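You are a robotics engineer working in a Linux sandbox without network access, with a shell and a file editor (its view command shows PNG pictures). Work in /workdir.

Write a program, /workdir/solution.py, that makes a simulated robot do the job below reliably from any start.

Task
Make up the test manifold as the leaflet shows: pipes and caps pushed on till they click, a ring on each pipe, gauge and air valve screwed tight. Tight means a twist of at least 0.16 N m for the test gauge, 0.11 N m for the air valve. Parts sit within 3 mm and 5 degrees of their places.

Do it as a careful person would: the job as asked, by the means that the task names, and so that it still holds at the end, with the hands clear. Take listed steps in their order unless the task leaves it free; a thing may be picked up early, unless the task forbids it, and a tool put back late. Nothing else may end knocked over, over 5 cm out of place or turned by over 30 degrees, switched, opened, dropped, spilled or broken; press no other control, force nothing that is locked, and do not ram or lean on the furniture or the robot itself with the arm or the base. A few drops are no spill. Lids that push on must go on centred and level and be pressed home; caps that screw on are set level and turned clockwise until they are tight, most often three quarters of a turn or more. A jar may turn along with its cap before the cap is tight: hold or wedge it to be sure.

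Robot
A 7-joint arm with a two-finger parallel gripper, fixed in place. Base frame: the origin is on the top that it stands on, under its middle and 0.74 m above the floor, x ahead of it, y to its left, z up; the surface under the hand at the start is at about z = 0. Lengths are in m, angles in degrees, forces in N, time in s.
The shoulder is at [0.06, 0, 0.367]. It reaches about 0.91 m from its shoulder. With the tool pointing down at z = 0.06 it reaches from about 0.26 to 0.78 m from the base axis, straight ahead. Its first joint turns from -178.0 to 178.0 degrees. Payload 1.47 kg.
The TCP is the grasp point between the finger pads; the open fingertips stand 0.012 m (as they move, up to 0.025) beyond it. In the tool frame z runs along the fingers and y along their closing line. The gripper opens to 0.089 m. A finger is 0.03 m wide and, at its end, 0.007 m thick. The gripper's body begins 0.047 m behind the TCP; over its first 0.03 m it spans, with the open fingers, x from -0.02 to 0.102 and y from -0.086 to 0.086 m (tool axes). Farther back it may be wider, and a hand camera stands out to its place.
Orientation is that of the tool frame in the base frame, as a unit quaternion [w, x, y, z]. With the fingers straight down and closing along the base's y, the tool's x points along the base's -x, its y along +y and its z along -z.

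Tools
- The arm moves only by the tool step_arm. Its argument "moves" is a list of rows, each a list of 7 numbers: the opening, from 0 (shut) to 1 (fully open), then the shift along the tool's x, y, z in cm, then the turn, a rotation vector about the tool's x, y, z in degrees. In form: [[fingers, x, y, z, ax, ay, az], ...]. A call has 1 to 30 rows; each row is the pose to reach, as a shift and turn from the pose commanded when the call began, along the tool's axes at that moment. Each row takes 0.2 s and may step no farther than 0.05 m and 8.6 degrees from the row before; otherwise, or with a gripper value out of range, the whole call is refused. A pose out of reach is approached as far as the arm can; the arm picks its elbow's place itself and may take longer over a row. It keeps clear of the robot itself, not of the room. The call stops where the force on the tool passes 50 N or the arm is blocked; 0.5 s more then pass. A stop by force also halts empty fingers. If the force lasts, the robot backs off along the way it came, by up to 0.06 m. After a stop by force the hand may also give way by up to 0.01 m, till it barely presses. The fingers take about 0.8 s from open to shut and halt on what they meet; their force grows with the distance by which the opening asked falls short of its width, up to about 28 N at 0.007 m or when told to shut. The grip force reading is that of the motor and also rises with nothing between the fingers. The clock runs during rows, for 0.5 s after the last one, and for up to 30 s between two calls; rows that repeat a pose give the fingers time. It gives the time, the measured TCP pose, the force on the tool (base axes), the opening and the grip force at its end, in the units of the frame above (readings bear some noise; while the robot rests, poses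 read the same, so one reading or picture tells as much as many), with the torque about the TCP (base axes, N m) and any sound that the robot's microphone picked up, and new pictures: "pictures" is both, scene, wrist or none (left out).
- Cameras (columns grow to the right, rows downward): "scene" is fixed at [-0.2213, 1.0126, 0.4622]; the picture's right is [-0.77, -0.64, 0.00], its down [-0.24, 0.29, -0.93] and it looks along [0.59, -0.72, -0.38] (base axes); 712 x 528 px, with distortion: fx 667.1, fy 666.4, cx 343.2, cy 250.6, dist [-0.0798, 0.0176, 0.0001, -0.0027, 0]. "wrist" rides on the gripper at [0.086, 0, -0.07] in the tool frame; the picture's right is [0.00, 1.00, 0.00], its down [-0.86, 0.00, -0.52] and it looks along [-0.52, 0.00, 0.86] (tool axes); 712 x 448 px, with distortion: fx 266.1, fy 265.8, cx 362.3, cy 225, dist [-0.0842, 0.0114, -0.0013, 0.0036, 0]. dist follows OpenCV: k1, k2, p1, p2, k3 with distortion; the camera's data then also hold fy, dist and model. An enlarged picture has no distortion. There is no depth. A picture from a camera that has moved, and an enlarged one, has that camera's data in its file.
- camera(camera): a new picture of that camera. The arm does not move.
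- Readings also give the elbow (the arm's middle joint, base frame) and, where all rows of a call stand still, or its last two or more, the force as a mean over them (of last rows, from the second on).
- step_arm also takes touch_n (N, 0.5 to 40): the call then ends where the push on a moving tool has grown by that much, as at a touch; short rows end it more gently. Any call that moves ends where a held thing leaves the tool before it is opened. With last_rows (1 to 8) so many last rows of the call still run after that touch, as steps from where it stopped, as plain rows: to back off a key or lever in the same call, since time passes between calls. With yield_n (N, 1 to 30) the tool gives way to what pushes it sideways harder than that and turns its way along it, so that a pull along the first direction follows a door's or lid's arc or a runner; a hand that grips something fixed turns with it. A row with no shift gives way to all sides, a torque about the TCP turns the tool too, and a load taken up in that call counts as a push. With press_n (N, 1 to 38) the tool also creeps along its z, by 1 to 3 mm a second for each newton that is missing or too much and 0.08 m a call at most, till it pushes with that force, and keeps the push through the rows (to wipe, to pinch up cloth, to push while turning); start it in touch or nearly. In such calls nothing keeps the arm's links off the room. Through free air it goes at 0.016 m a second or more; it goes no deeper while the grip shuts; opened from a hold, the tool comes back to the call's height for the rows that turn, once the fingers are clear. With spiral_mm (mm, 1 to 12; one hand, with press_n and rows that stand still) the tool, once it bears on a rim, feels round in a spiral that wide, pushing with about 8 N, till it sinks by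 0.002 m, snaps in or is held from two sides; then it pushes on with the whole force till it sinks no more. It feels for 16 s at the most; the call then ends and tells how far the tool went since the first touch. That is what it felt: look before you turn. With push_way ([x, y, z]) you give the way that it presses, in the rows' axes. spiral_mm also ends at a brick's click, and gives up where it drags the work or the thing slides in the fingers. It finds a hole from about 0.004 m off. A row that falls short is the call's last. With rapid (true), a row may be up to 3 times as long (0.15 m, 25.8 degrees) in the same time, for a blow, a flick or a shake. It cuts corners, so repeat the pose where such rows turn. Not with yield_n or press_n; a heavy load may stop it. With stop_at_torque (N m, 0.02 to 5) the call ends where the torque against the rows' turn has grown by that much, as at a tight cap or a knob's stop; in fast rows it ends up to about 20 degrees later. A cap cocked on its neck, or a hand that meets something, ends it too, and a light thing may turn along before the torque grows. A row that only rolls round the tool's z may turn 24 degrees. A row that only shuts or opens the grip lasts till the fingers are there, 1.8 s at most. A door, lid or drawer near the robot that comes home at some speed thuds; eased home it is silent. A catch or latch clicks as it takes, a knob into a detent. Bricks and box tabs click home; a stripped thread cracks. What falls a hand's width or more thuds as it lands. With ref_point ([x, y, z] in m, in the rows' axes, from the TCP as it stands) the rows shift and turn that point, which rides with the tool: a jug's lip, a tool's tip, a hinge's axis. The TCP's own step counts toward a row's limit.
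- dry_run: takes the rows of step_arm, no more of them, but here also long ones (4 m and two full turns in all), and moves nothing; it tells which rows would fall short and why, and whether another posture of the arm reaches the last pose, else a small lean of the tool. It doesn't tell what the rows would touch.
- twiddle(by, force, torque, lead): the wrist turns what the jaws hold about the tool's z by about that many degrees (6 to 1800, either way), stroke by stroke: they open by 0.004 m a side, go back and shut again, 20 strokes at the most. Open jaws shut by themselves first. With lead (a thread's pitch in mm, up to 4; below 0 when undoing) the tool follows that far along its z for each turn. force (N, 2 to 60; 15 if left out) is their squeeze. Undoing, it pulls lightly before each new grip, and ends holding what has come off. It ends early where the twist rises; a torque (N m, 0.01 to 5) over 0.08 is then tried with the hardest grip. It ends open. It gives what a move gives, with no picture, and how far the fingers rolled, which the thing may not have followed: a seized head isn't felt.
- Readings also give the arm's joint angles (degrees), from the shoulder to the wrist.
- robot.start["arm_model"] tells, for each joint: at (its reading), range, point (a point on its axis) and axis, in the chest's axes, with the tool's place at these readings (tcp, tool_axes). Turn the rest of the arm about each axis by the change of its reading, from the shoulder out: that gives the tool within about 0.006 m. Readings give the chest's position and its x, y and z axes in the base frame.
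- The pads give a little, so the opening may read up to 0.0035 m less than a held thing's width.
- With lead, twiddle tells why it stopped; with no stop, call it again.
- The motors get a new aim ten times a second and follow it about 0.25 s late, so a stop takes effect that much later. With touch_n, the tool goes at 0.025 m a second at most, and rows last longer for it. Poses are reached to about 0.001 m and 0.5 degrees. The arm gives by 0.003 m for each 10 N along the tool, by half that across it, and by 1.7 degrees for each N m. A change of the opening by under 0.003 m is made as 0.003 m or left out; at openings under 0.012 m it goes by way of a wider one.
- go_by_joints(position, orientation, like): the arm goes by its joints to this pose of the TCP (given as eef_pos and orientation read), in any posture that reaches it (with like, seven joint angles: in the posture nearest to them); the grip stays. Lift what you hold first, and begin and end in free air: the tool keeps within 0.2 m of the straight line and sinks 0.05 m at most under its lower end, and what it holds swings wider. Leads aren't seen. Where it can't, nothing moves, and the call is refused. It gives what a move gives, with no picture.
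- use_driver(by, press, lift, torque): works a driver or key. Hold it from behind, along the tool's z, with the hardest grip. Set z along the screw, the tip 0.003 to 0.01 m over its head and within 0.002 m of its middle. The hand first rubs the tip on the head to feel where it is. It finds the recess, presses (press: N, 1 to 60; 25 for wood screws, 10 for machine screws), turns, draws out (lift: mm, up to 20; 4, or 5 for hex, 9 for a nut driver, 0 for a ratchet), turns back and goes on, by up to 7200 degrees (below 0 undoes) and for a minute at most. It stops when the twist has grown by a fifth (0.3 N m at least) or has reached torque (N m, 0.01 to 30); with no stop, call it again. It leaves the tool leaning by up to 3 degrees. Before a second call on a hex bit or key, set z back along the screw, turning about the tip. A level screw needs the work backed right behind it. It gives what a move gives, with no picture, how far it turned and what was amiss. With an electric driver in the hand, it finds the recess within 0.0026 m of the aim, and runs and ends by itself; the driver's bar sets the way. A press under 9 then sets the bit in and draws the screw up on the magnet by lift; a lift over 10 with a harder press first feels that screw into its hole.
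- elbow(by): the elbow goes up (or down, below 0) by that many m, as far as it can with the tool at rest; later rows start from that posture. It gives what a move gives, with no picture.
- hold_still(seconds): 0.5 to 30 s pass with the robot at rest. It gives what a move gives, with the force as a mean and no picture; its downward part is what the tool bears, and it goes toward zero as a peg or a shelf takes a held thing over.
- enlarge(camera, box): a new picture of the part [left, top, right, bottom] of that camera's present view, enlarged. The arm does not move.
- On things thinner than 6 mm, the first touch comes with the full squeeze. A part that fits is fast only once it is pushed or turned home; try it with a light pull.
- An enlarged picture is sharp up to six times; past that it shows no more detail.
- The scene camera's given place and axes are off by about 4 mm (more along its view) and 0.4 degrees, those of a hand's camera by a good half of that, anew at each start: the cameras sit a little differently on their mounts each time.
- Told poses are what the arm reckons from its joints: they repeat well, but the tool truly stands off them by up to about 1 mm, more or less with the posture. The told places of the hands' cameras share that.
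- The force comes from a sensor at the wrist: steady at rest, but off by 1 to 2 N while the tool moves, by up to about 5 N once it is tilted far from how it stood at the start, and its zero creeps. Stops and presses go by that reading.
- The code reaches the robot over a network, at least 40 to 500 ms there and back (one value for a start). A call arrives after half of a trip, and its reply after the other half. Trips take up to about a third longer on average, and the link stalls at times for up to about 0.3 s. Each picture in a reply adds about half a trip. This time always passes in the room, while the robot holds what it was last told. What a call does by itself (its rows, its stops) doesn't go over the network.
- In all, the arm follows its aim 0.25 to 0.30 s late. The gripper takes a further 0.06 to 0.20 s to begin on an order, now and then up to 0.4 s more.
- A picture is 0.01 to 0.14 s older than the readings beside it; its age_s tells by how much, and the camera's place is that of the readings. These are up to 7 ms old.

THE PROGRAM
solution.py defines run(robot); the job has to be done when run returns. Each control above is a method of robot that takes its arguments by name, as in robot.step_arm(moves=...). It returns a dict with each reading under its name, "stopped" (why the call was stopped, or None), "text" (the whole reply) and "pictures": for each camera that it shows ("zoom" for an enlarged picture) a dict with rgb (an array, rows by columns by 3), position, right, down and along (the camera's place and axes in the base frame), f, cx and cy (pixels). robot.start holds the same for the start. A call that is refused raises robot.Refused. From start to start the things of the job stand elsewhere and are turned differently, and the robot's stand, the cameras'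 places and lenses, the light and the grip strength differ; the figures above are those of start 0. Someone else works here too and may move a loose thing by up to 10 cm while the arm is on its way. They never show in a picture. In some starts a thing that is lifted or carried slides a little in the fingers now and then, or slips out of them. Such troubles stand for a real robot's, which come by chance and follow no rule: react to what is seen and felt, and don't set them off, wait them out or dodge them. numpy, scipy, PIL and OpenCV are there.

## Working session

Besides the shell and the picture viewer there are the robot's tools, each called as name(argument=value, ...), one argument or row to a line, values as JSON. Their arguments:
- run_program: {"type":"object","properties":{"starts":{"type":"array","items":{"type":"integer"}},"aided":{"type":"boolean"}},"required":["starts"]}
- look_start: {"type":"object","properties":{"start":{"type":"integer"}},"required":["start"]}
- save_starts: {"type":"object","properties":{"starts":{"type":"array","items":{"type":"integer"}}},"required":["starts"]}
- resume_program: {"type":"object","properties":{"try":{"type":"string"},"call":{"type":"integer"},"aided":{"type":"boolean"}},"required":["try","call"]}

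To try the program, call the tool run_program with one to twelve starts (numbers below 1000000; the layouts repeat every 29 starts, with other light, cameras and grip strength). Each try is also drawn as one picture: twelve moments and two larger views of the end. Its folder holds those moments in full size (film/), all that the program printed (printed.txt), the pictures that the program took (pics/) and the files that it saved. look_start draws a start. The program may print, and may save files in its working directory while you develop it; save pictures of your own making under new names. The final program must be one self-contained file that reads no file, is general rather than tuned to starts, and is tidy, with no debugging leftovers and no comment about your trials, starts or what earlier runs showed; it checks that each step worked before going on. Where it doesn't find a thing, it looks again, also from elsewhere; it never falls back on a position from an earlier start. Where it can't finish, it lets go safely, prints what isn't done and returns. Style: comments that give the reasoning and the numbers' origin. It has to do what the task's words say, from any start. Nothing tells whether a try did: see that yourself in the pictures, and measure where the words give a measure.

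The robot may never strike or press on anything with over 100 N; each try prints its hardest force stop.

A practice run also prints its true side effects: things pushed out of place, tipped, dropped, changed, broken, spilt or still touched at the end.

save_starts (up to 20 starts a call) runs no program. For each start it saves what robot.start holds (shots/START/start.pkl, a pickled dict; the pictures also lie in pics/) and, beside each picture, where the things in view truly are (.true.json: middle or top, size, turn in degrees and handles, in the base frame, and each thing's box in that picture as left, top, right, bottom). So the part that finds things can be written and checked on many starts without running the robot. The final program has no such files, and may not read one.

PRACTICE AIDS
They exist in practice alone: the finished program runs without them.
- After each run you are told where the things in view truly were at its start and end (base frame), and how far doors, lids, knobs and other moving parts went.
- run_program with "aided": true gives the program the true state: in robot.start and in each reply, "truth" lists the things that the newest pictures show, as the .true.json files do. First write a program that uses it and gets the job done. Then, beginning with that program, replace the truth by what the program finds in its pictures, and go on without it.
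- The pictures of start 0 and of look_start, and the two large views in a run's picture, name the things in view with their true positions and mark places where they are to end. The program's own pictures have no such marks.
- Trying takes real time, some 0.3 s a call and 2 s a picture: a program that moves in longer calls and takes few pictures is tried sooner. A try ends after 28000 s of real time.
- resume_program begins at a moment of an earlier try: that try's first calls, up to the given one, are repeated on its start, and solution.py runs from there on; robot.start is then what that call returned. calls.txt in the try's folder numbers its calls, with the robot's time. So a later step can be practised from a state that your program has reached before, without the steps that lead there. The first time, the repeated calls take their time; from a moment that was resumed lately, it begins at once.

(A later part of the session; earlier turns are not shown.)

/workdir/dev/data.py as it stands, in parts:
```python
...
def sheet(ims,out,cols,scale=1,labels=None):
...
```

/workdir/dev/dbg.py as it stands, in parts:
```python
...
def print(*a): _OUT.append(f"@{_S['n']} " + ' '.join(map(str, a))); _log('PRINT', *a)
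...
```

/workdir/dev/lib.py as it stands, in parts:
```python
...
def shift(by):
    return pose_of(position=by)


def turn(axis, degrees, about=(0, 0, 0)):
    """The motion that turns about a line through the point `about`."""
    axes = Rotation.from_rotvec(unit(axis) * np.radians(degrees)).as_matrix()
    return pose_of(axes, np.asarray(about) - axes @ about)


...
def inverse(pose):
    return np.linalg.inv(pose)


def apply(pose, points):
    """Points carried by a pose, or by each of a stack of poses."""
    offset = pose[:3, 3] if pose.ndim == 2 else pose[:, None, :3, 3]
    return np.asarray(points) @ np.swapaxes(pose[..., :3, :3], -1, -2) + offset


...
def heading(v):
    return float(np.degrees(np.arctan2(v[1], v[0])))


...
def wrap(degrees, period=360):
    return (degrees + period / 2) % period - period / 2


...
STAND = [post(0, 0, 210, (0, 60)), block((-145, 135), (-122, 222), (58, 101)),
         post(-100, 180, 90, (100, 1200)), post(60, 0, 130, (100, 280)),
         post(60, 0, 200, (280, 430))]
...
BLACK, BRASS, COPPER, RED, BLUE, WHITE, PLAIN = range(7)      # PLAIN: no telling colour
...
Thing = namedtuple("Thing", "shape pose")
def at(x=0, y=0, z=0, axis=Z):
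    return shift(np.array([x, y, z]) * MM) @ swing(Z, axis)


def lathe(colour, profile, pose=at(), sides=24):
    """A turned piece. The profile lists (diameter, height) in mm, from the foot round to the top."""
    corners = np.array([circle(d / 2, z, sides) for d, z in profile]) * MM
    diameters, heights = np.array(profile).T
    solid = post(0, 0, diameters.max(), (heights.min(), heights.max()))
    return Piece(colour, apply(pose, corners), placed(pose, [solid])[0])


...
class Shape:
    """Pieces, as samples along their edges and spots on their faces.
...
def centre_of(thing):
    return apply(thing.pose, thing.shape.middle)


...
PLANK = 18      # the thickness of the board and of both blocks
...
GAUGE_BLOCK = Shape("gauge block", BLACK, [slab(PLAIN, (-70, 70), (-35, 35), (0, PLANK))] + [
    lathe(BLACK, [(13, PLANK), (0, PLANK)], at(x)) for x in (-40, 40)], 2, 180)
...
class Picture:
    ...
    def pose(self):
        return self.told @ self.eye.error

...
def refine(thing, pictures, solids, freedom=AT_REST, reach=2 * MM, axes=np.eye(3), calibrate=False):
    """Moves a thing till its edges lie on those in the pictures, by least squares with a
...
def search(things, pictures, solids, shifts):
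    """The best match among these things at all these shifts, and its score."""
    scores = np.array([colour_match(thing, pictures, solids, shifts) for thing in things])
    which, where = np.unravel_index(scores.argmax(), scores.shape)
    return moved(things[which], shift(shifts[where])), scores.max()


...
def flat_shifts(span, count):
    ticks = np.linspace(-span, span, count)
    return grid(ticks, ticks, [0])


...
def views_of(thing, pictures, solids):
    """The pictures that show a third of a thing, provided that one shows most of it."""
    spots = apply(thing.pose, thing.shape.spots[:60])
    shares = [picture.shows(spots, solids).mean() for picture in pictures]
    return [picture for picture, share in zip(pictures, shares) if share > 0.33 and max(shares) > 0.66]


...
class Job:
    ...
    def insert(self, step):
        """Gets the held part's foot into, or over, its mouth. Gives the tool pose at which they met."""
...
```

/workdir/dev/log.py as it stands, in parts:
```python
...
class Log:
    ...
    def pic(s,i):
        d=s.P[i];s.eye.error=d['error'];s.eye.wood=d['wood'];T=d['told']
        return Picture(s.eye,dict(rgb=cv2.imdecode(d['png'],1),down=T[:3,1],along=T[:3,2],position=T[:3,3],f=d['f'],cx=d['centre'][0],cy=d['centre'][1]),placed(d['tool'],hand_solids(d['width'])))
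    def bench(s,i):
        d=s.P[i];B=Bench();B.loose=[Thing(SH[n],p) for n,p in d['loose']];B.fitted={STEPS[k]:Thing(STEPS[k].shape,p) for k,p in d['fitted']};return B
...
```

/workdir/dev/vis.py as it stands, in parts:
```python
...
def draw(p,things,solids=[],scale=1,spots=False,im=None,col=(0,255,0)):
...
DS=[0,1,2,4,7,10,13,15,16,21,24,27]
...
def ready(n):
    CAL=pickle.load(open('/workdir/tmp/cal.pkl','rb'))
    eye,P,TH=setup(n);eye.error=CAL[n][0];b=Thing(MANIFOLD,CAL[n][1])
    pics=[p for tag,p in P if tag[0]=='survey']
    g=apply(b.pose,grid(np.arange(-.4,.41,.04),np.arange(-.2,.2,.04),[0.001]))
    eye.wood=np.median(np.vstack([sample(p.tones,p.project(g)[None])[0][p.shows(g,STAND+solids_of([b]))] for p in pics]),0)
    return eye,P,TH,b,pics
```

```bash
cd /workdir && cat build.sh tr.sh two.sh dev/dbg.py dev/ed.py dev/log.py dev/dry.py; ls dev runs | head -80
```

```text
#!/bin/sh
# build.sh [extra files]: solution.py = src/*.py + extras
cd /workdir; cat src/*.py > dev/lib.py; cat src/*.py "$@" > solution.py
#!/bin/sh
# tr.sh run from to [width]
awk -v a=$2 -v b=$3 '$1>=a && $1<=b' $(ls -d runs/*$1 | tail -1)/trace.txt | grep -v "check_board\|update\|= loose\|grade <manif\|> set_on\|> fetch\|> pick\|> plan\|> confirm\|< confirm\|> line_up\|> inspect" | sed 's/  */ /g; s/ cpu[0-9]*//; s/stopped in row//' | cut -d' ' -f2,4- | cut -c1-${4:-130}
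#!/bin/bash
# two.sh script args...: runs script on half of the args in each of two processes
export OMP_NUM_THREADS=1 OPENBLAS_NUM_THREADS=1; s=$1; shift; a=("$@"); h=$(( (${#a[@]}+1)/2 ))
timeout ${T:-560} python $s "${a[@]:0:$h}" > tmp/a.txt 2>&1 & timeout ${T:-560} python $s "${a[@]:$h}" > tmp/b.txt 2>&1; wait; cat tmp/a.txt tmp/b.txt


# ======== DEV ONLY
import pickle as _pk, time as _tm, traceback as _tb, builtins as _bi
np.set_printoptions(suppress=True, linewidth=200)
_T = []; _P = []; _S = dict(depth=0, n=0, t=0, job=None, truth=None, quiet=0); _OUT = []
def _log(*a): _T.append(f"{_S['n']:4d} {_S['t']:6.1f} " + ' ' * _S['depth'] + ' '.join(map(str, a)))
def print(*a): _OUT.append(f"@{_S['n']} " + ' '.join(map(str, a))); _log('PRINT', *a)
def _mm(v): return (np.asarray(v) * 1000).round(1)
def _d(x):
    if isinstance(x, Thing): return f"<{x.shape.name} {_mm(x.pose[:3,3])} tilt{angle_between(x.pose[:3,2],Z):.1f} yaw{heading(x.pose[:3,0]):.1f}>"
    if isinstance(x, Step): return f"[{x.shape.name} {x.place}]"
    if isinstance(x, Shape): return x.name
    if isinstance(x, np.ndarray) and x.shape == (4, 4): return f"P{_mm(x[:3,3])}z{x[:3,2].round(2)}x{heading(x[:3,0]):.0f}"
    if isinstance(x, np.ndarray) and x.shape == (3,): return str(_mm(x))
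    if isinstance(x, Grip): return f"G{x.width*1000:.0f}"
    if isinstance(x, tuple): return '(' + ' '.join(map(_d, x)) + ')'
    if isinstance(x, (float, np.floating)): return f"{x:.3f}"
    if isinstance(x, (int, bool, np.bool_)) or x is None: return str(x)
    return type(x).__name__
def _wrap(cls, name):
    f = getattr(cls, name)
    def g(self, *a, **k):
        _log('>', name, *map(_d, a)); _S['depth'] += 1; t = _tm.process_time(); q = name in ('update',); _S['quiet'] += q
        try: r = f(self, *a, **k)
        except Setback as e: _log('!', name, e); raise
        finally: _S['depth'] -= 1; _S['quiet'] -= q
        dt = _tm.process_time() - t
        if (r is not None and not isinstance(r, Picture)) or dt > 5: _log('<', name, _d(r), f'cpu{dt:.0f}')
        if name == 'update': _log('= loose', ' '.join(f"{t.shape.name[:4]}{(centre_of(t)[:2]*1000).round().astype(int)}" for t in self.loose))
        return r
    setattr(cls, name, g)
for _c, _skip in ((Job, ('clicked', 'rise', 'come_over', 'feel_down', 'roll')), (Scout, ('obstacles', 'locate', 'close_up'))):
    for _n, _f in list(vars(_c).items()):
        if callable(_f) and not isinstance(_f, staticmethod) and not _n.startswith('_') and _n not in _skip: _wrap(_c, _n)
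_wrap(Bench, 'update'); _wrap(Planner, 'plan')
_TN={'test gauge':GAUGE,'air valve':VALVE,'black crimp ring':RING,'push-fit cap':CAP,'red pipe stub':RED_PIPE,'blue pipe stub':BLUE_PIPE,'manifold board':MANIFOLD}
_si = Scout.sight_in
def _sight(self, step, held):
    r = _si(self, step, held); prior = Thing(step.shape, self.arm.pose @ held)
    for t in _S['truth'] or []:
        if _TN.get(t['name']) is step.shape and np.linalg.norm(centre_of(prior) - t['centre']) < .03:
            _log('INHAND', step.shape.name, 'true-prior', _mm(t['centre'] - centre_of(prior)), 'true-fit', _mm(t['centre'] - apply(r[0], step.shape.middle)), 'tilt', t['tilt'], 'fit %.0f' % angle_between(r[0][:3, 2], Z), 'pic', len(_P) - 1)
    return r
Scout.sight_in = _sight
_bel = believed
def believed(t, m):
    if not _S['quiet']: _log('grade', _d(t), f'{m:.2f}')
    return _bel(t, m)
_sh = Eye.shoot
def _shoot(self, pts):
    p = _sh(self, pts); j = _S['job']; b = j.bench
    _P.append(dict(n=_S['n'], told=p.told, f=p.f, centre=p.centre, error=self.error, wood=self.wood, tool=self.arm.pose, width=self.arm.width, posture=self.arm.posture,
                   png=cv2.imencode('.png', p.rgb)[1], loose=[(t.shape.name, t.pose) for t in b.loose], truth=_S['truth'],
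                   fitted=[(STEPS.index(s), t.pose) for s, t in b.fitted.items()], grip=j.grip and tuple(j.grip)))
    return p
Eye.shoot = _shoot
_ji = Job.__init__
def _jinit(self, r): _ji(self, r); _S['job'] = self
Job.__init__ = _jinit
class _Robot:
    def __init__(s, r): s._r = r; s.start = r.start; s.Refused = r.Refused
    def __getattr__(s, name):
        f = getattr(s._r, name)
        def g(**k):
            try: r = f(**k)
            except s.Refused as e: _log('REFUSED', name, str(e)[:150]); raise
            _S['n'] += 1; _S['t'] = r.get('time') or _S['t']; _S['truth'] = r.get('truth')
            if name == 'enlarge': _log('. pic', len(_P), k['box'])
            else:
                o = {a: b for a, b in k.items() if a not in ('moves', 'position', 'orientation', 'like', 'push_way')}
                m = f"{len(k['moves'])}r {np.round(k['moves'][-1],2)[[0,3,6]]}" if 'moves' in k else f"J{np.round(r['joint angles']).astype(int)}" + (' OTHERPOSTURE' if np.abs(np.array(r['joint angles']) - k['like']).max() > 15 else '')
                _log('.', m, o or '', _mm(r['eef_pos']), 'F', np.round(r.get('mean force', r['contact_force']), 1), 'Tz', r['wrist_torque'][2], 'w', _mm(r['grip_width']),
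                     'STOP ' + r['stopped'].split('; the commanded')[0].replace('the force on the tool changed by as much as was asked','touch')[:110] if r['stopped'] else '', 'HEARD ' + str(r['heard']) if r.get('heard') else '',
                     'TEXT ' + r['text'][-330:].replace('\n', '|') if 'spiral_mm' in k else '')
            return r
        return g
_run = run
def run(robot):
    t0 = _tm.time()
    try: _run(_Robot(robot))
    except Exception: print(_tb.format_exc()[-900:])
    finally:
        open('trace.txt', 'w').write('\n'.join(_T)); _pk.dump(_P, open('log.pkl', 'wb'))
        _bi.print('\n'.join(_OUT)[-1500:]); _bi.print(f"calls {_S['n']} pics {len(_P)} robot {_S['t']:.0f}s cpu {_tm.process_time():.0f}s real {_tm.time()-t0:.0f}s")
def sub(f,a,b):
    f=__import__('glob').glob(f'/workdir/src/{f}*')[0] if '/' not in f else f
    s=open(f).read(); assert s.count(a)==1,(f,a,s.count(a)); open(f,'w').write(s.replace(a,b))
def between(f,a,b,new):
    """replace from start of a up to (not including) b"""
    f=__import__('glob').glob(f'/workdir/src/{f}*')[0] if '/' not in f else f
    s=open(f).read(); assert s.count(a)==1,(f,a,s.count(a)); i=s.index(a); j=s.index(b,i+1) if b else len(s); open(f,'w').write(s[:i]+new+s[j:])
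from vis import *
SH={s.name:s for s in vars(lib).values() if isinstance(s,Shape)}
class Log:
    def __init__(s,run):
        s.dir=sorted(glob.glob(f'/workdir/runs/*{run}'))[-1];s.P=pickle.load(open(s.dir+'/log.pkl','rb'));s.n=int(s.dir.split('start')[-1])
        r=Fake(s.n%29);s.arm=Arm(r,lambda:[]);s.eye=Eye(r,s.arm)
    def pic(s,i):
        d=s.P[i];s.eye.error=d['error'];s.eye.wood=d['wood'];T=d['told']
        return Picture(s.eye,dict(rgb=cv2.imdecode(d['png'],1),down=T[:3,1],along=T[:3,2],position=T[:3,3],f=d['f'],cx=d['centre'][0],cy=d['centre'][1]),placed(d['tool'],hand_solids(d['width'])))
    def bench(s,i):
        d=s.P[i];B=Bench();B.loose=[Thing(SH[n],p) for n,p in d['loose']];B.fitted={STEPS[k]:Thing(STEPS[k].shape,p) for k,p in d['fitted']};return B
    def held(s,i,shape): return Thing(shape,s.P[i]['tool']@inverse(s.P[i]['grip'][0]))
if __name__=='__main__':
    L=Log(sys.argv[1]);ims=[];I=[int(a) for a in sys.argv[2:] if a[0]!='-']
    for i in I:
        p=L.pic(i);B=L.bench(i);im=p.rgb.copy()
        if '-d' in sys.argv:
            for t in B.things(): draw(p,[t],STAND,im=im)
        ims.append(cv2.resize(im,(712,448)))
    sheet(ims,'/workdir/tmp/a.png',min(len(I),2 if len(I)<5 else 3),1 if len(I)<5 else .66,I)
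"""whole job with a kinematic fake robot and perfect vision: dry.py layout..."""
from log import *
from layouts import layout
import time,traceback,os
np.set_printoptions(suppress=True,linewidth=200)
class Kin(Fake):
    def __init__(s,n):
        super().__init__(n);s.k=Kinematics(s.start);s.q=np.radians(s.start['joint angles']);s.w=FULL_OPENING;s.T=s.k.tool_poses(s.q[None])[0];s.hold=.016;s.n=0;s.tz=0
    def rep(s,stopped=None):
        x,y,z,w=Rotation.from_matrix(s.T[:3,:3]).as_quat()
        return {'orientation':[w,x,y,z],'eef_pos':s.T[:3,3],'joint angles':np.degrees(s.q),'grip_width':s.w,'contact_force':[0,0,0],'wrist_torque':[0,0,s.tz],'stopped':stopped,'heard':'snap'}
    def go_by_joints(s,position,orientation,like):
        s.n+=1;s.q=np.radians(like);s.T=s.k.tool_poses(s.q[None])[0];return s.rep()
    def step_arm(s,moves,**k):
        T0=s.T
        for m in moves[::3]+moves[-1:]:
            s.T=T0@motion(np.r_[np.radians(m[4:]),np.array(m[1:4])/100]);q,ok=s.k.solve(s.T[None],s.q[None],spare=0);s.q=q[0]
        if not ok[0]: s.job.notes.append('SHORT')
        s.w=m[0]*FULL_OPENING or s.hold;s.tz=0 if m[0] else 1
        return s.rep()
def bench_of(n):
    for d in sorted(glob.glob('/workdir/runs/*/log.pkl'))[::-1]:
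        if int(d.split('start')[1].split('/')[0])%29==n:
            f=d.replace('log.pkl','bench.pkl')
            if not os.path.exists(f):
                P=pickle.load(open(d,'rb'));pickle.dump(max((p['loose'] for p in P[:16]),key=len),open(f,'wb'))
            L=[Thing(SH[a],p) for a,p in pickle.load(open(f,'rb'))]
            if len(L)>17: return L
    L=layout(n);b=[t for t in L if t.shape is MANIFOLD]
    if not b: return None
    if not any(t.shape is LEAFLET for t in L): L.append(Thing(LEAFLET,b[0].pose@at(0,283)))
    rng=np.random.default_rng(n)
    for sh,c in KIT.items():
        while sum(t.shape is sh for t in L)<c:
            R=turn(Z,rng.uniform(0,360))@turn(X,sh.rests[0][0]);P=b[0].pose@at(rng.uniform(-420,470),rng.uniform(-300,150))@shift(-apply(R,sh.corners)[:,2].min()*Z)@R
            if distance_to(STAND+solids_of(L),P[:3,3]+np.array([[0,0,.01],[0,0,.07]])).min()>.06 and np.hypot(*P[:2,3])<.78: L.append(Thing(sh,P))
    return L
def dry(n):
    L=bench_of(n)
    if not L: return
    r=Kin(n);J=Job(r);r.job=J;S=J.scout;B=J.bench;B.loose=L;B.place_peg_block();S.explored=True;J.notes=[];A=J.arm
    S.eye.shoot=lambda p:None;B.update=lambda *a:None;S.check_board=lambda *a:None
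    def confirm(t,but):
        r.hold=A.opening-12*MM if not isinstance(but,Step) else SCREW_HOLDS[t.shape][1]*MM
        return t
    S.confirm=confirm
    S.sight_in=lambda st,held:(A.pose@held,apply(B.board,np.array([*st.place,st.mouth])*MM))
    def inspect(st):
        S.look(apply(B.board,np.array([*st.place,(st.home+st.mouth)/2])*MM)+st.shape.middle,.07,.22,45,unhidden=True)
        B.fitted[st]=Thing(st.shape,at(*st.place,st.home));return B.fitted[st]
    S.inspect=inspect
    rt=A.route
    def route(goal):
        try:
            t=time.time();R=rt(goal)
            if time.time()-t>3 or len(R)>3: J.notes.append(f'slow route {time.time()-t:.0f}s {len(R)} stops {traceback.extract_stack()[-4].name} {np.degrees(A.posture).round()} {np.degrees(goal).round()}')
            return R
        except Setback:
            P=A.kin.tool_poses(np.array([A.posture,goal]));J.notes.append(f"NOROUTE {traceback.extract_stack()[-4].name} {(P[:,:3,3]*1000).round().tolist()} gaps {(A.clearance(np.array([A.posture,goal]))*1000).round()} {np.degrees(A.posture).round()} {np.degrees(goal).round()}");raise
    A.route=route;lib.print=lambda *a:J.notes.append(a[0]) if 'clear way' not in a[0] else 0
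    t0=time.time();A.nudge(max(0,.36-A.pose[2,3])*Z)
    for st in STEPS:
        try: J.complete(st)
        except Setback as e: J.notes.append('GAVE UP '+st.shape.name);A.load=None;B.fitted[st]=Thing(st.shape,at(*st.place,st.home))
    print(n,f'{time.time()-t0:.0f}s',r.n,'joint moves',*['\n   '+x for x in list(dict.fromkeys(J.notes))[:int(os.environ.get('N',4))]],flush=True)
if __name__=='__main__':
    for n in sys.argv[1:]: dry(int(n))
dev:
base.py
c1.py
data.py
dbg.py
dims.py
dry.py
e1.py
e2.py
e3.py
e4.py
e5.py
e6.py
ed.py
fake.py
layouts.py
lib.py
log.py
view.py
vis.py

runs:
003_start0
004_start12
005_start0
006_start0
007_start7
008_start7
009_start7
010_start7
011_start11
011_start15
011_start16
011_start19
011_start5
011_start7
012_start0
012_start1
013_start10
013_start13
013_start15
013_start16
013_start2
013_start21
013_start24
013_start27
013_start4
013_start7
014_start4
014_start7
015_start0
015_start18
015_start3
015_start4
015_start5
015_start7
```

View /workdir/start0/pics/000_scene.png

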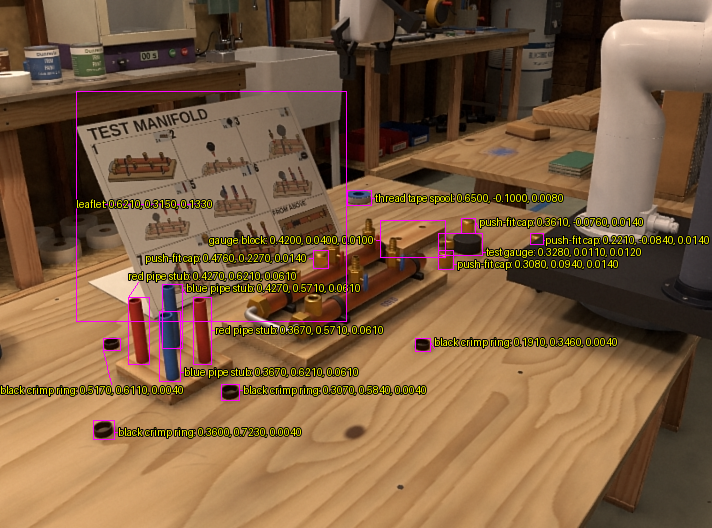

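```bash
cd /workdir && cat dev/vis.py dev/fake.py dev/layouts.py dev/data.py | head -120; ls runs/015_start18 runs/015_start18/pics | head -40; ls shots | tr '\n' ' '
```

```text
from data import *
from fake import Fake
from lib import *
import lib
NAMES={'test gauge':GAUGE,'air valve':VALVE,'black crimp ring':RING,'push-fit cap':CAP,'red pipe stub':RED_PIPE,'blue pipe stub':BLUE_PIPE,'manifold board':MANIFOLD,'leaflet':LEAFLET,'gauge block':GAUGE_BLOCK,'peg block':PEG_BLOCK}
def true_things(T):
    out=[]
    for t in T:
        sh=NAMES.get(t['name'])
        if sh is None: continue
        R=turn(Z,t['yaw'])@turn(X,t['tilt']);c=np.array(t['centre'])
        if sh in(MANIFOLD,LEAFLET,GAUGE_BLOCK,PEG_BLOCK): P=shift(c*[1,1,0])@R
        else: P=shift(c)@R@shift(-sh.middle)
        if any(o.shape is sh and np.linalg.norm(o.pose[:3,3]-P[:3,3])<.005 for o in out): continue
        out.append(Thing(sh,P))
    return out
def setup(n):
    L,T=data(n);r=Fake(n);arm=Arm(r,lambda:[]);eye=Eye(r,arm)
    return eye,[(l[0],Picture(eye,l[1],[])) for l in L],true_things(T)
def draw(p,things,solids=[],scale=1,spots=False,im=None,col=(0,255,0)):
    im=cv2.resize(p.rgb,None,fx=scale,fy=scale,interpolation=cv2.INTER_CUBIC) if im is None else im
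    for t in things:
        s=p.sketch(t,solids)
        f=lambda P:((p.project(apply(t.pose,P))+.5)*scale-.5).round().astype(int)
        for (u,v),o in zip(f(s.edges),s.outline): cv2.circle(im,(int(u),int(v)),1 if scale>1 else 0,col if o else (0,255,255),-1)
        if spots:
            for u,v in f(s.spots): cv2.circle(im,(int(u),int(v)),0,(255,255,255),-1)
            for u,v in f(s.beside): cv2.circle(im,(int(u),int(v)),0,(255,0,255),-1)
    return im
DS=[0,1,2,4,7,10,13,15,16,21,24,27]
def cmap(p):
    C=np.array([(0,0,0),(255,220,0),(255,110,0),(255,0,90),(0,60,255),(255,255,255)],np.float32);c=p.colours.astype(np.float32)
    return np.clip(c@C+(1-c.sum(2,keepdims=True)).clip(0,1)*np.array([90,140,90]),0,255).astype(np.uint8)
def ready(n):
    CAL=pickle.load(open('/workdir/tmp/cal.pkl','rb'))
    eye,P,TH=setup(n);eye.error=CAL[n][0];b=Thing(MANIFOLD,CAL[n][1])
    pics=[p for tag,p in P if tag[0]=='survey']
    g=apply(b.pose,grid(np.arange(-.4,.41,.04),np.arange(-.2,.2,.04),[0.001]))
    eye.wood=np.median(np.vstack([sample(p.tones,p.project(g)[None])[0][p.shows(g,STAND+solids_of([b]))] for p in pics]),0)
    return eye,P,TH,b,pics
import pickle, sys
sys.path.insert(0,'/workdir/dev'); sys.path.insert(0,'/workdir')
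class Fake:
    class Refused(Exception): pass
    def __init__(s,n): s.start=pickle.load(open(f'/workdir/shots/{n}/start.pkl','rb'))
from vis import *
import json,re
def layout(n):
    T=[]
    for f in glob.glob(f'/workdir/shots/{n}/pics/*.true.json'): T+=json.load(open(f))['things']
    if n in DS: T+=data(n)[1]
    TH=true_things([t for t in T if 'centre' in t])
    for t in T:
        for k,sh in(('blue tape roll',TAPE),('thread tape spool',SPOOL)):
            if t['name']==k and not any(o.shape is sh for o in TH): TH.append(Thing(sh,shift(np.array(t['centre'])*[1,1,0])))
    return TH
import sys,pickle,glob; sys.path.insert(0,'/workdir/dev'); sys.path.insert(0,'/workdir')
import numpy as np, cv2
from PIL import Image
def data(n):
    f=sorted(glob.glob(f'/workdir/runs/*_start{n}/data.pkl'))[-1]; return pickle.load(open(f,'rb'))
def sheet(ims,out,cols,scale=1,labels=None):
    ims=[cv2.resize(np.ascontiguousarray(i),None,fx=scale,fy=scale,interpolation=cv2.INTER_AREA) if scale!=1 else np.ascontiguousarray(i).copy() for i in ims]
    ims=[np.dstack([i]*3) if i.ndim==2 else i for i in ims]
    H=max(i.shape[0] for i in ims);W=max(i.shape[1] for i in ims);R=-(-len(ims)//cols)
    S=np.zeros((R*H,cols*W,3),np.uint8)
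    for k,i in enumerate(ims):
        i=np.ascontiguousarray(i)
        if labels: cv2.putText(i,str(labels[k]),(2,12),0,.42,(0,255,0),1)
        S[k//cols*H:k//cols*H+i.shape[0],k%cols*W:k%cols*W+i.shape[1]]=i
    Image.fromarray(S).save(out)
runs/015_start18:
bench.pkl
calls.txt
film
film.png
log.pkl
pics
printed.txt
solution.py
trace.txt

runs/015_start18/pics:
000_scene.json
000_scene.png
000_wrist.json
000_wrist.png
005_zoom.json
005_zoom.png
009_zoom.json
009_zoom.png
013_zoom.json
013_zoom.png
017_zoom.json
017_zoom.png
021_zoom.json
021_zoom.png
024_zoom.json
024_zoom.png
028_zoom.json
028_zoom.png
032_zoom.json
032_zoom.png
035_zoom.json
035_zoom.png
039_zoom.json
039_zoom.png
043_zoom.json
043_zoom.png
048_zoom.json
048_zoom.png
0 1 10 11 12 13 14 15 16 17 18 19 2 20 21 22 23 24 25 26 27 28 3 4 5 6 7 8 9 
```

```bash
cd /workdir && export OMP_NUM_THREADS=1 OPENBLAS_NUM_THREADS=1; ./tr.sh 015_start18 95 130 150 | head -40; python - <<'E'
import sys; sys.path.insert(0,'dev')
from log import *
L=Log('015_start18')
for i,p in enumerate(L.P): print(i,p['n'],end='; ')
print()
for i in (12,):
    B=L.bench(i)
    for t in B.loose: print(t.shape.name,(centre_of(t)*1000).round(1),round(heading(t.pose[:3,0]),1))
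T={}
for p in L.P[:12]:
    for t in p['truth'] or []: T[(t['name'],tuple(t.get('centre',[])))]=t
for t in T.values(): print(t['name'],t.get('centre'),t.get('size'),t.get('yaw'),t.get('tilt'))
E
```

```text
95 . 2r [0.84 0. 0. ] [339.8 285.4 128.8] F [-0. 0.2 0.2] Tz 0.0 w 74.8 
96 . 14r [ 0.84 0. -180. ] [341.8 286. 128.7] F [ 0.3 0.1 -0.3] Tz 0.0 w 74.8 
97 . 3r [0.84 0. 0. ] [341.8 286. 128.7] F [ 0.2 0.1 -0.4] Tz 0.0 w 74.8 
98 . 2r [0. 0. 0.] [340.3 285.2 128.5] F [-1. -0.4 0.4] Tz 0.01 w 24.1 
99 . 30r [ 0. 0.07 179.7 ] {'stop_at_torque': 0.09} [340.3 285.8 128.1] F [-2.9 -1.5 0.1] Tz 0.02 w 24.1 
100 . 3r [ 0. 0. -0.] {'stop_at_torque': 0.09} [340.3 285.8 128. ] F [-2.9 -1.3 0.5] Tz 0.03 w 24.1 
101 . 2r [ 0.84 0. -0. ] [341.5 285.9 128.6] F [-0.4 -0.1 0. ] Tz 0.0 w 75.3 
102 . 14r [ 0.84 0. -180. ] [341. 286.3 128.6] F [ 0.3 0.1 -0.3] Tz 0.01 w 75.3 
103 . 3r [0.84 0. 0. ] [341.1 286.4 128.7] F [ 0.3 0.3 -0.2] Tz 0.01 w 75.3 
104 . 2r [0. 0. 0.] [340.3 286.1 128.5] F [-0.9 -0.3 0.5] Tz 0.0 w 24.1 
105 . 30r [ 0. 0.07 174.19] {'stop_at_torque': 0.09} [340.5 285.3 127.8] F [-2.6 -1.4 1.1] Tz 0.04 w 24.1 
106 . 4r [0. 0. 5.81] {'stop_at_torque': 0.09} [340.4 285.3 127.7] F [-2.5 -1.9 1. ] Tz 0.04 w 24.1 
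107 . 2r [ 0.84 0. -0. ] [341. 285.5 128. ] F [-0.2 -0.3 0.2] Tz 0.01 w 75.3 
108 . 14r [ 0.84 0. -180. ] [341.2 285.9 127.8] F [ 0.4 0.2 -0. ] Tz 0.0 w 75.3 
109 . 3r [0.84 0. 0. ] [341.2 286. 127.9] F [0.3 0.2 0. ] Tz 0.0 w 75.3 
110 . 2r [0. 0. 0.] [340.3 285.5 127.6] F [-1.1 -0.6 0.3] Tz -0.01 w 24.1 
111 . 30r [ 0. 0.07 174.19] {'stop_at_torque': 0.09} [340.2 285.5 127.6] F [-1.1 -0.1 0.1] Tz -0.11 w 24.1 STOP  4: the torque grew by the amount aske
112 . 4r [0. 0. 2.] [340.2 285.5 127.6] F [-0. -0.4 -0.4] Tz 0.13 w 24.1 
113 . 4r [0. 0. 2.] [340.2 285.4 127.5] F [ 0.5 -0.2 -0. ] Tz 0.14 w 24.1 
114 . 4r [0. 0. 2.] [340.2 285.4 127.5] F [ 0.3 -0.3 0. ] Tz 0.15 w 24.1 
115 . 4r [0. 0. 2.] [340.2 285.4 127.5] F [ 0.4 0.1 -0. ] Tz 0.19 w 24.1 
116 . 4r [0. 0. 2.] [340.2 285.4 127.5] F [ 0.1 -0.1 -0.1] Tz 0.23 w 24.1 
117 . 4r [0. 0. 2.] [340.2 285.4 127.5] F [ 0.4 -0.1 -0. ] Tz 0.23 w 24.1 
118 . 4r [0. 0. 2.] [340.2 285.4 127.5] F [ 0.2 -0.2 0.3] Tz 0.23 w 24.1 
119 . 4r [0. 0. 2.] [340.2 285.4 127.5] F [ 0.3 -0. 0.3] Tz 0.26 w 24.1 
120 . 2r [ 0.84 0. -0. ] [340.3 285.4 127.4] F [0. 0.2 0.2] Tz -0.01 w 74.8 
121 . 7r [ 0.84 -7. -0. ] [340.7 285.4 197.7] F [ 0.7 -0.1 -0.1] Tz 0.0 w 74.8 
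121 > look [340.8 285.9 103. ] 0.070 0.220 45
122 . J[45 27 0 94 0 91 0] [373.6 318.9 244.2] F [ 0.2 0.3 -0.4] Tz 0.0 w 74.8 
123 . 2r [ 0.84 -0.01 -0. ] [373.3 318.7 244. ] F [ 0.1 0.2 -0.2] Tz 0.01 w 74.8 
124 . pic 17 [256, 55, 469, 188]
125 . pic 18 [187, 0, 523, 211]
125 grade <test gauge [341.1 285.9 58.6] tilt0.1 yaw-90.5> 0.81
125 < inspect <test gauge [-65. 40.2 58.6] tilt0.1 yaw-0.5>
125 < secure True
125 < complete None
125 > complete [air valve (-110, -40)]
125 > look [ 392.5 -119.1 9. ] 0.080 0.250 20
125 > look [ 392.5 -119.1 9. ] 0.080 0.250 20 None
126 . J[-11 -5 -8 136 -1 61 1] [ 399.4 -122. 240.1] F [ 0.3 -0.1 -0.1] Tz -0.01 w 74.8 
0 4; 1 7; 2 10; 3 13; 4 16; 5 19; 6 22; 7 25; 8 28; 9 31; 10 34; 11 38; 12 43; 13 56; 14 66; 15 67; 16 71; 17 124; 18 125; 19 129; 20 133; 21 136; 22 139; 23 142; 24 145; 25 148; 26 152; 27 156; 28 172; 29 176; 30 187; 31 197; 32 198; 33 202; 34 252; 35 253; 36 256; 37 260; 38 268; 39 283; 40 284; 41 287; 42 290; 43 293; 44 296; 45 299; 46 302; 47 305; 48 309; 49 316; 50 329; 51 330; 52 334; 53 335; 54 339; 55 340; 56 344; 57 345; 
manifold [300.5 220.6  49.8] -90.0
leaflet [587.7 233.8 132.9] -90.8
red pipe [322.  497.6  60.5] 71.1
red pipe [392.3 531.5  60.5] 108.7
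blue pipe [334.6 546.1  60.5] 108.8
blue pipe [380.2 482.8  60.5] 106.7
spool [ 600.6 -199.3    8. ] -2.9
tape roll [590.2 670.8  24. ] 0.4
cap [ 259.2 -179.1   13.5] -18.2
cap [ 318.8 -158.2   13.5] 22.6
cap [245.8 -60.1  13.5] 18.6
cap [432.5 258.6  13.5] 19.1
air valve [ 392.5 -119.1    9. ] 83.8
ring [189.7 609.1   4.2] 0.3
ring [132.9 371.6   4.2] -0.6
ring [158.8 232.9   4.2] -0.9
ring [478.2 534.1   4.2] -0.7
gauge block [360.9 -41.    9. ] -91.4
test gauge [467.5 -36.8  12. ] -32.3
peg block [357.4 514.4  17. ] 76.1
black crimp ring [0.478, 0.533, 0.004] [0.021, 0.021, 0.008] 101.0 0
black crimp ring [0.158, 0.232, 0.004] [0.021, 0.021, 0.008] 165.0 0
black crimp ring [0.189, 0.608, 0.004] [0.021, 0.021, 0.008] -107.0 0
black crimp ring [0.132, 0.371, 0.004] [0.021, 0.021, 0.008] 88.0 0
blue pipe stub [0.334, 0.545, 0.061] [0.016, 0.016, 0.085] -104.0 0
blue pipe stub [0.38, 0.482, 0.061] [0.016, 0.016, 0.085] -104.0 0
red pipe stub [0.322, 0.497, 0.061] [0.016, 0.016, 0.085] -104.0 0
red pipe stub [0.392, 0.531, 0.061] [0.016, 0.016, 0.085] -104.0 0
push-fit cap [0.432, 0.258, 0.014] [0.025, 0.025, 0.027] 34.0 0
push-fit cap [0.318, -0.159, 0.014] [0.025, 0.025, 0.027] 129.0 0
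push-fit cap [0.245, -0.061, 0.014] [0.025, 0.025, 0.027] -97.0 0
push-fit cap [0.259, -0.18, 0.014] [0.025, 0.025, 0.027] 127.0 0
test gauge [0.467, -0.037, 0.012] [0.052, 0.024, 0.078] -32.0 90
air valve [0.392, -0.12, 0.009] [0.021, 0.018, 0.049] 85.0 90
leaflet [0.579, 0.233, 0.133] [0.42, 0.193, 0.265] -91.0 0
peg block [0.357, 0.514, 0.017] [0.1, 0.11, 0.034] -104.0 0
manifold board [0.3, 0.22, 0.041] [0.34, 0.16, 0.082] -90.0 0
gauge block [0.36, -0.037, 0.01] [0.14, 0.07, 0.019] -91.0 0
thread tape spool [0.6, -0.2, 0.008] [0.054, 0.054, 0.016] -90.0 0
```

```bash
cd /workdir && export OMP_NUM_THREADS=1 OPENBLAS_NUM_THREADS=1; python dev/log.py 015_start18 19 11 -d
```

```text
(no output)
```

View /workdir/tmp/a.png

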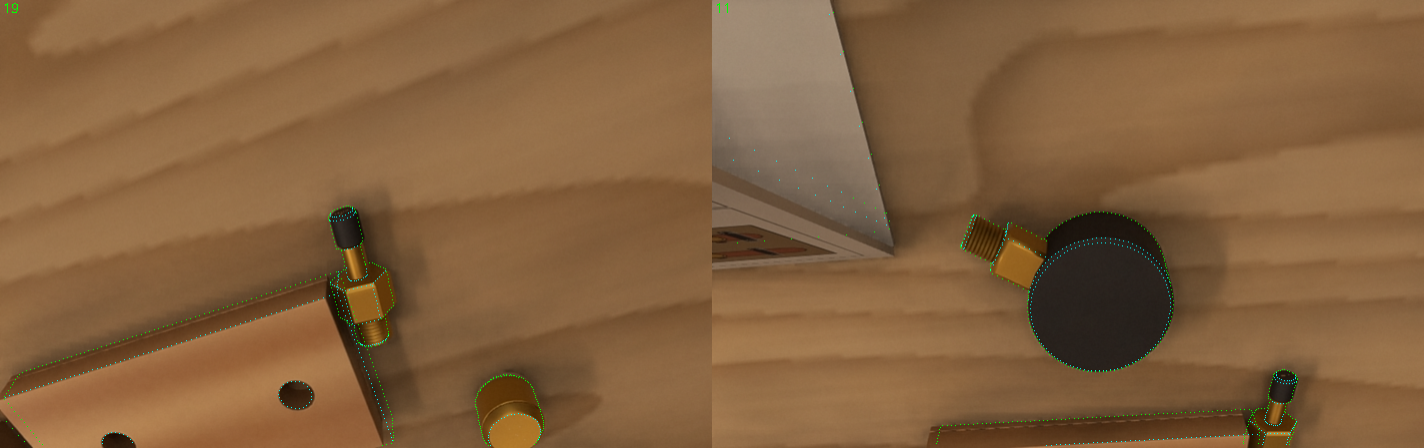

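```bash
cd /workdir && export OMP_NUM_THREADS=1 OPENBLAS_NUM_THREADS=1; python - <<'E'
import sys; sys.path.insert(0,'dev')
from log import *
L=Log('015_start18')
ims=[]
for i in (19,):
    p=L.pic(i)
    t=Thing(GAUGE_BLOCK,shift([.3607,-.0362,0])@turn(Z,-91))
    ims+=[cv2.resize(p.rgb,None,fx=2,fy=2)[350:,:1000],draw(p,[t],[],scale=2)[350:,:1000]]
sheet(ims,'tmp/a.png',1)
E
```

```text
(no output)
```

View /workdir/tmp/a.png

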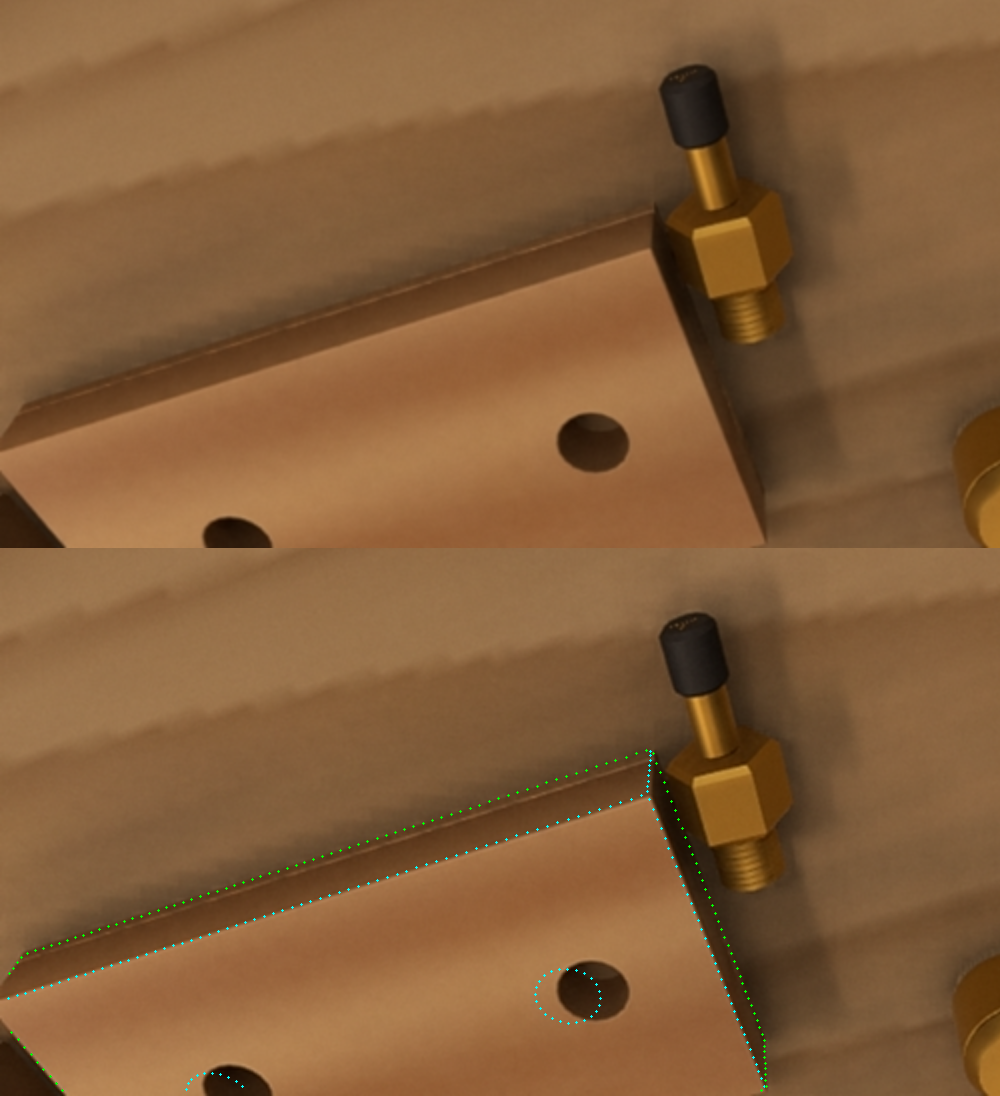

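```bash
cd /workdir && export OMP_NUM_THREADS=1 OPENBLAS_NUM_THREADS=1; timeout 500 python - <<'E'
import sys; sys.path.insert(0,'dev')
from log import *
HOLE=Shape('h',BLACK,[lathe(BLACK,[(13.5,PLANK),(0,PLANK)])],1)
for n in DS:
    eye,P,TH,b,pics=ready(n)
    g=[t for t in TH if t.shape is GAUGE_BLOCK]
    if not g: continue
    g=g[0]; out=[]
    for x in (-40,40):
        h=Thing(HOLE,g.pose@at(x)); v=views_of(h,pics,STAND)
        if not v: continue
        h,s=search([h],v,[],flat_shifts(.012,13)); h=refine(h,v,[])
        out.append(((apply(inverse(g.pose),h.pose[:3,3])[:2]*1000).round(1),round(s,2)))
    print(n,out,round(wrap(heading(g.pose[:3,0])-heading(b.pose[:3,0]))))
E
```

```text
0 [(array([-35.2,   0.2]), np.float64(0.5)), (array([44.8,  0.3]), np.float64(0.5))] 0
1 [(array([-35.3,  -0.8]), np.float64(0.52)), (array([44.7, -0.8]), np.float64(0.52))] 0
2 [(array([-35.9,  -0.1]), np.float64(0.58)), (array([44. , -0.1]), np.float64(0.59))] 0
4 [(array([-35.7,   1.1]), np.float64(0.6)), (array([44.5,  1.1]), np.float64(0.54))] 0
7 [(array([-35.5,   0.1]), np.float64(0.54)), (array([44.6,  0.2]), np.float64(0.55))] 0
10 [(array([-35.6,  -0.3]), np.float64(0.53)), (array([44.4, -0.2]), np.float64(0.52))] 0
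13 [(array([-35.1,  -0.7]), np.float64(0.49)), (array([44.9, -0.7]), np.float64(0.51))] 0
15 [(array([-36.4,   1.2]), np.float64(0.48)), (array([43.7,  1.4]), np.float64(0.53))] 0
16 [(array([-35.5,  -0.4]), np.float64(0.59)), (array([44.6, -0.3]), np.float64(0.52))] 9
21 [(array([-35.2,  -0.9]), np.float64(0.46)), (array([44.6, -0.8]), np.float64(0.48))] 0
24 [(array([-36.9,   1. ]), np.float64(0.67)), (array([43.3,  1.4]), np.float64(0.72))] 0
27 [(array([-35.2,   0.7]), np.float64(0.55)), (array([44.8,  0.7]), np.float64(0.53))] 0
```

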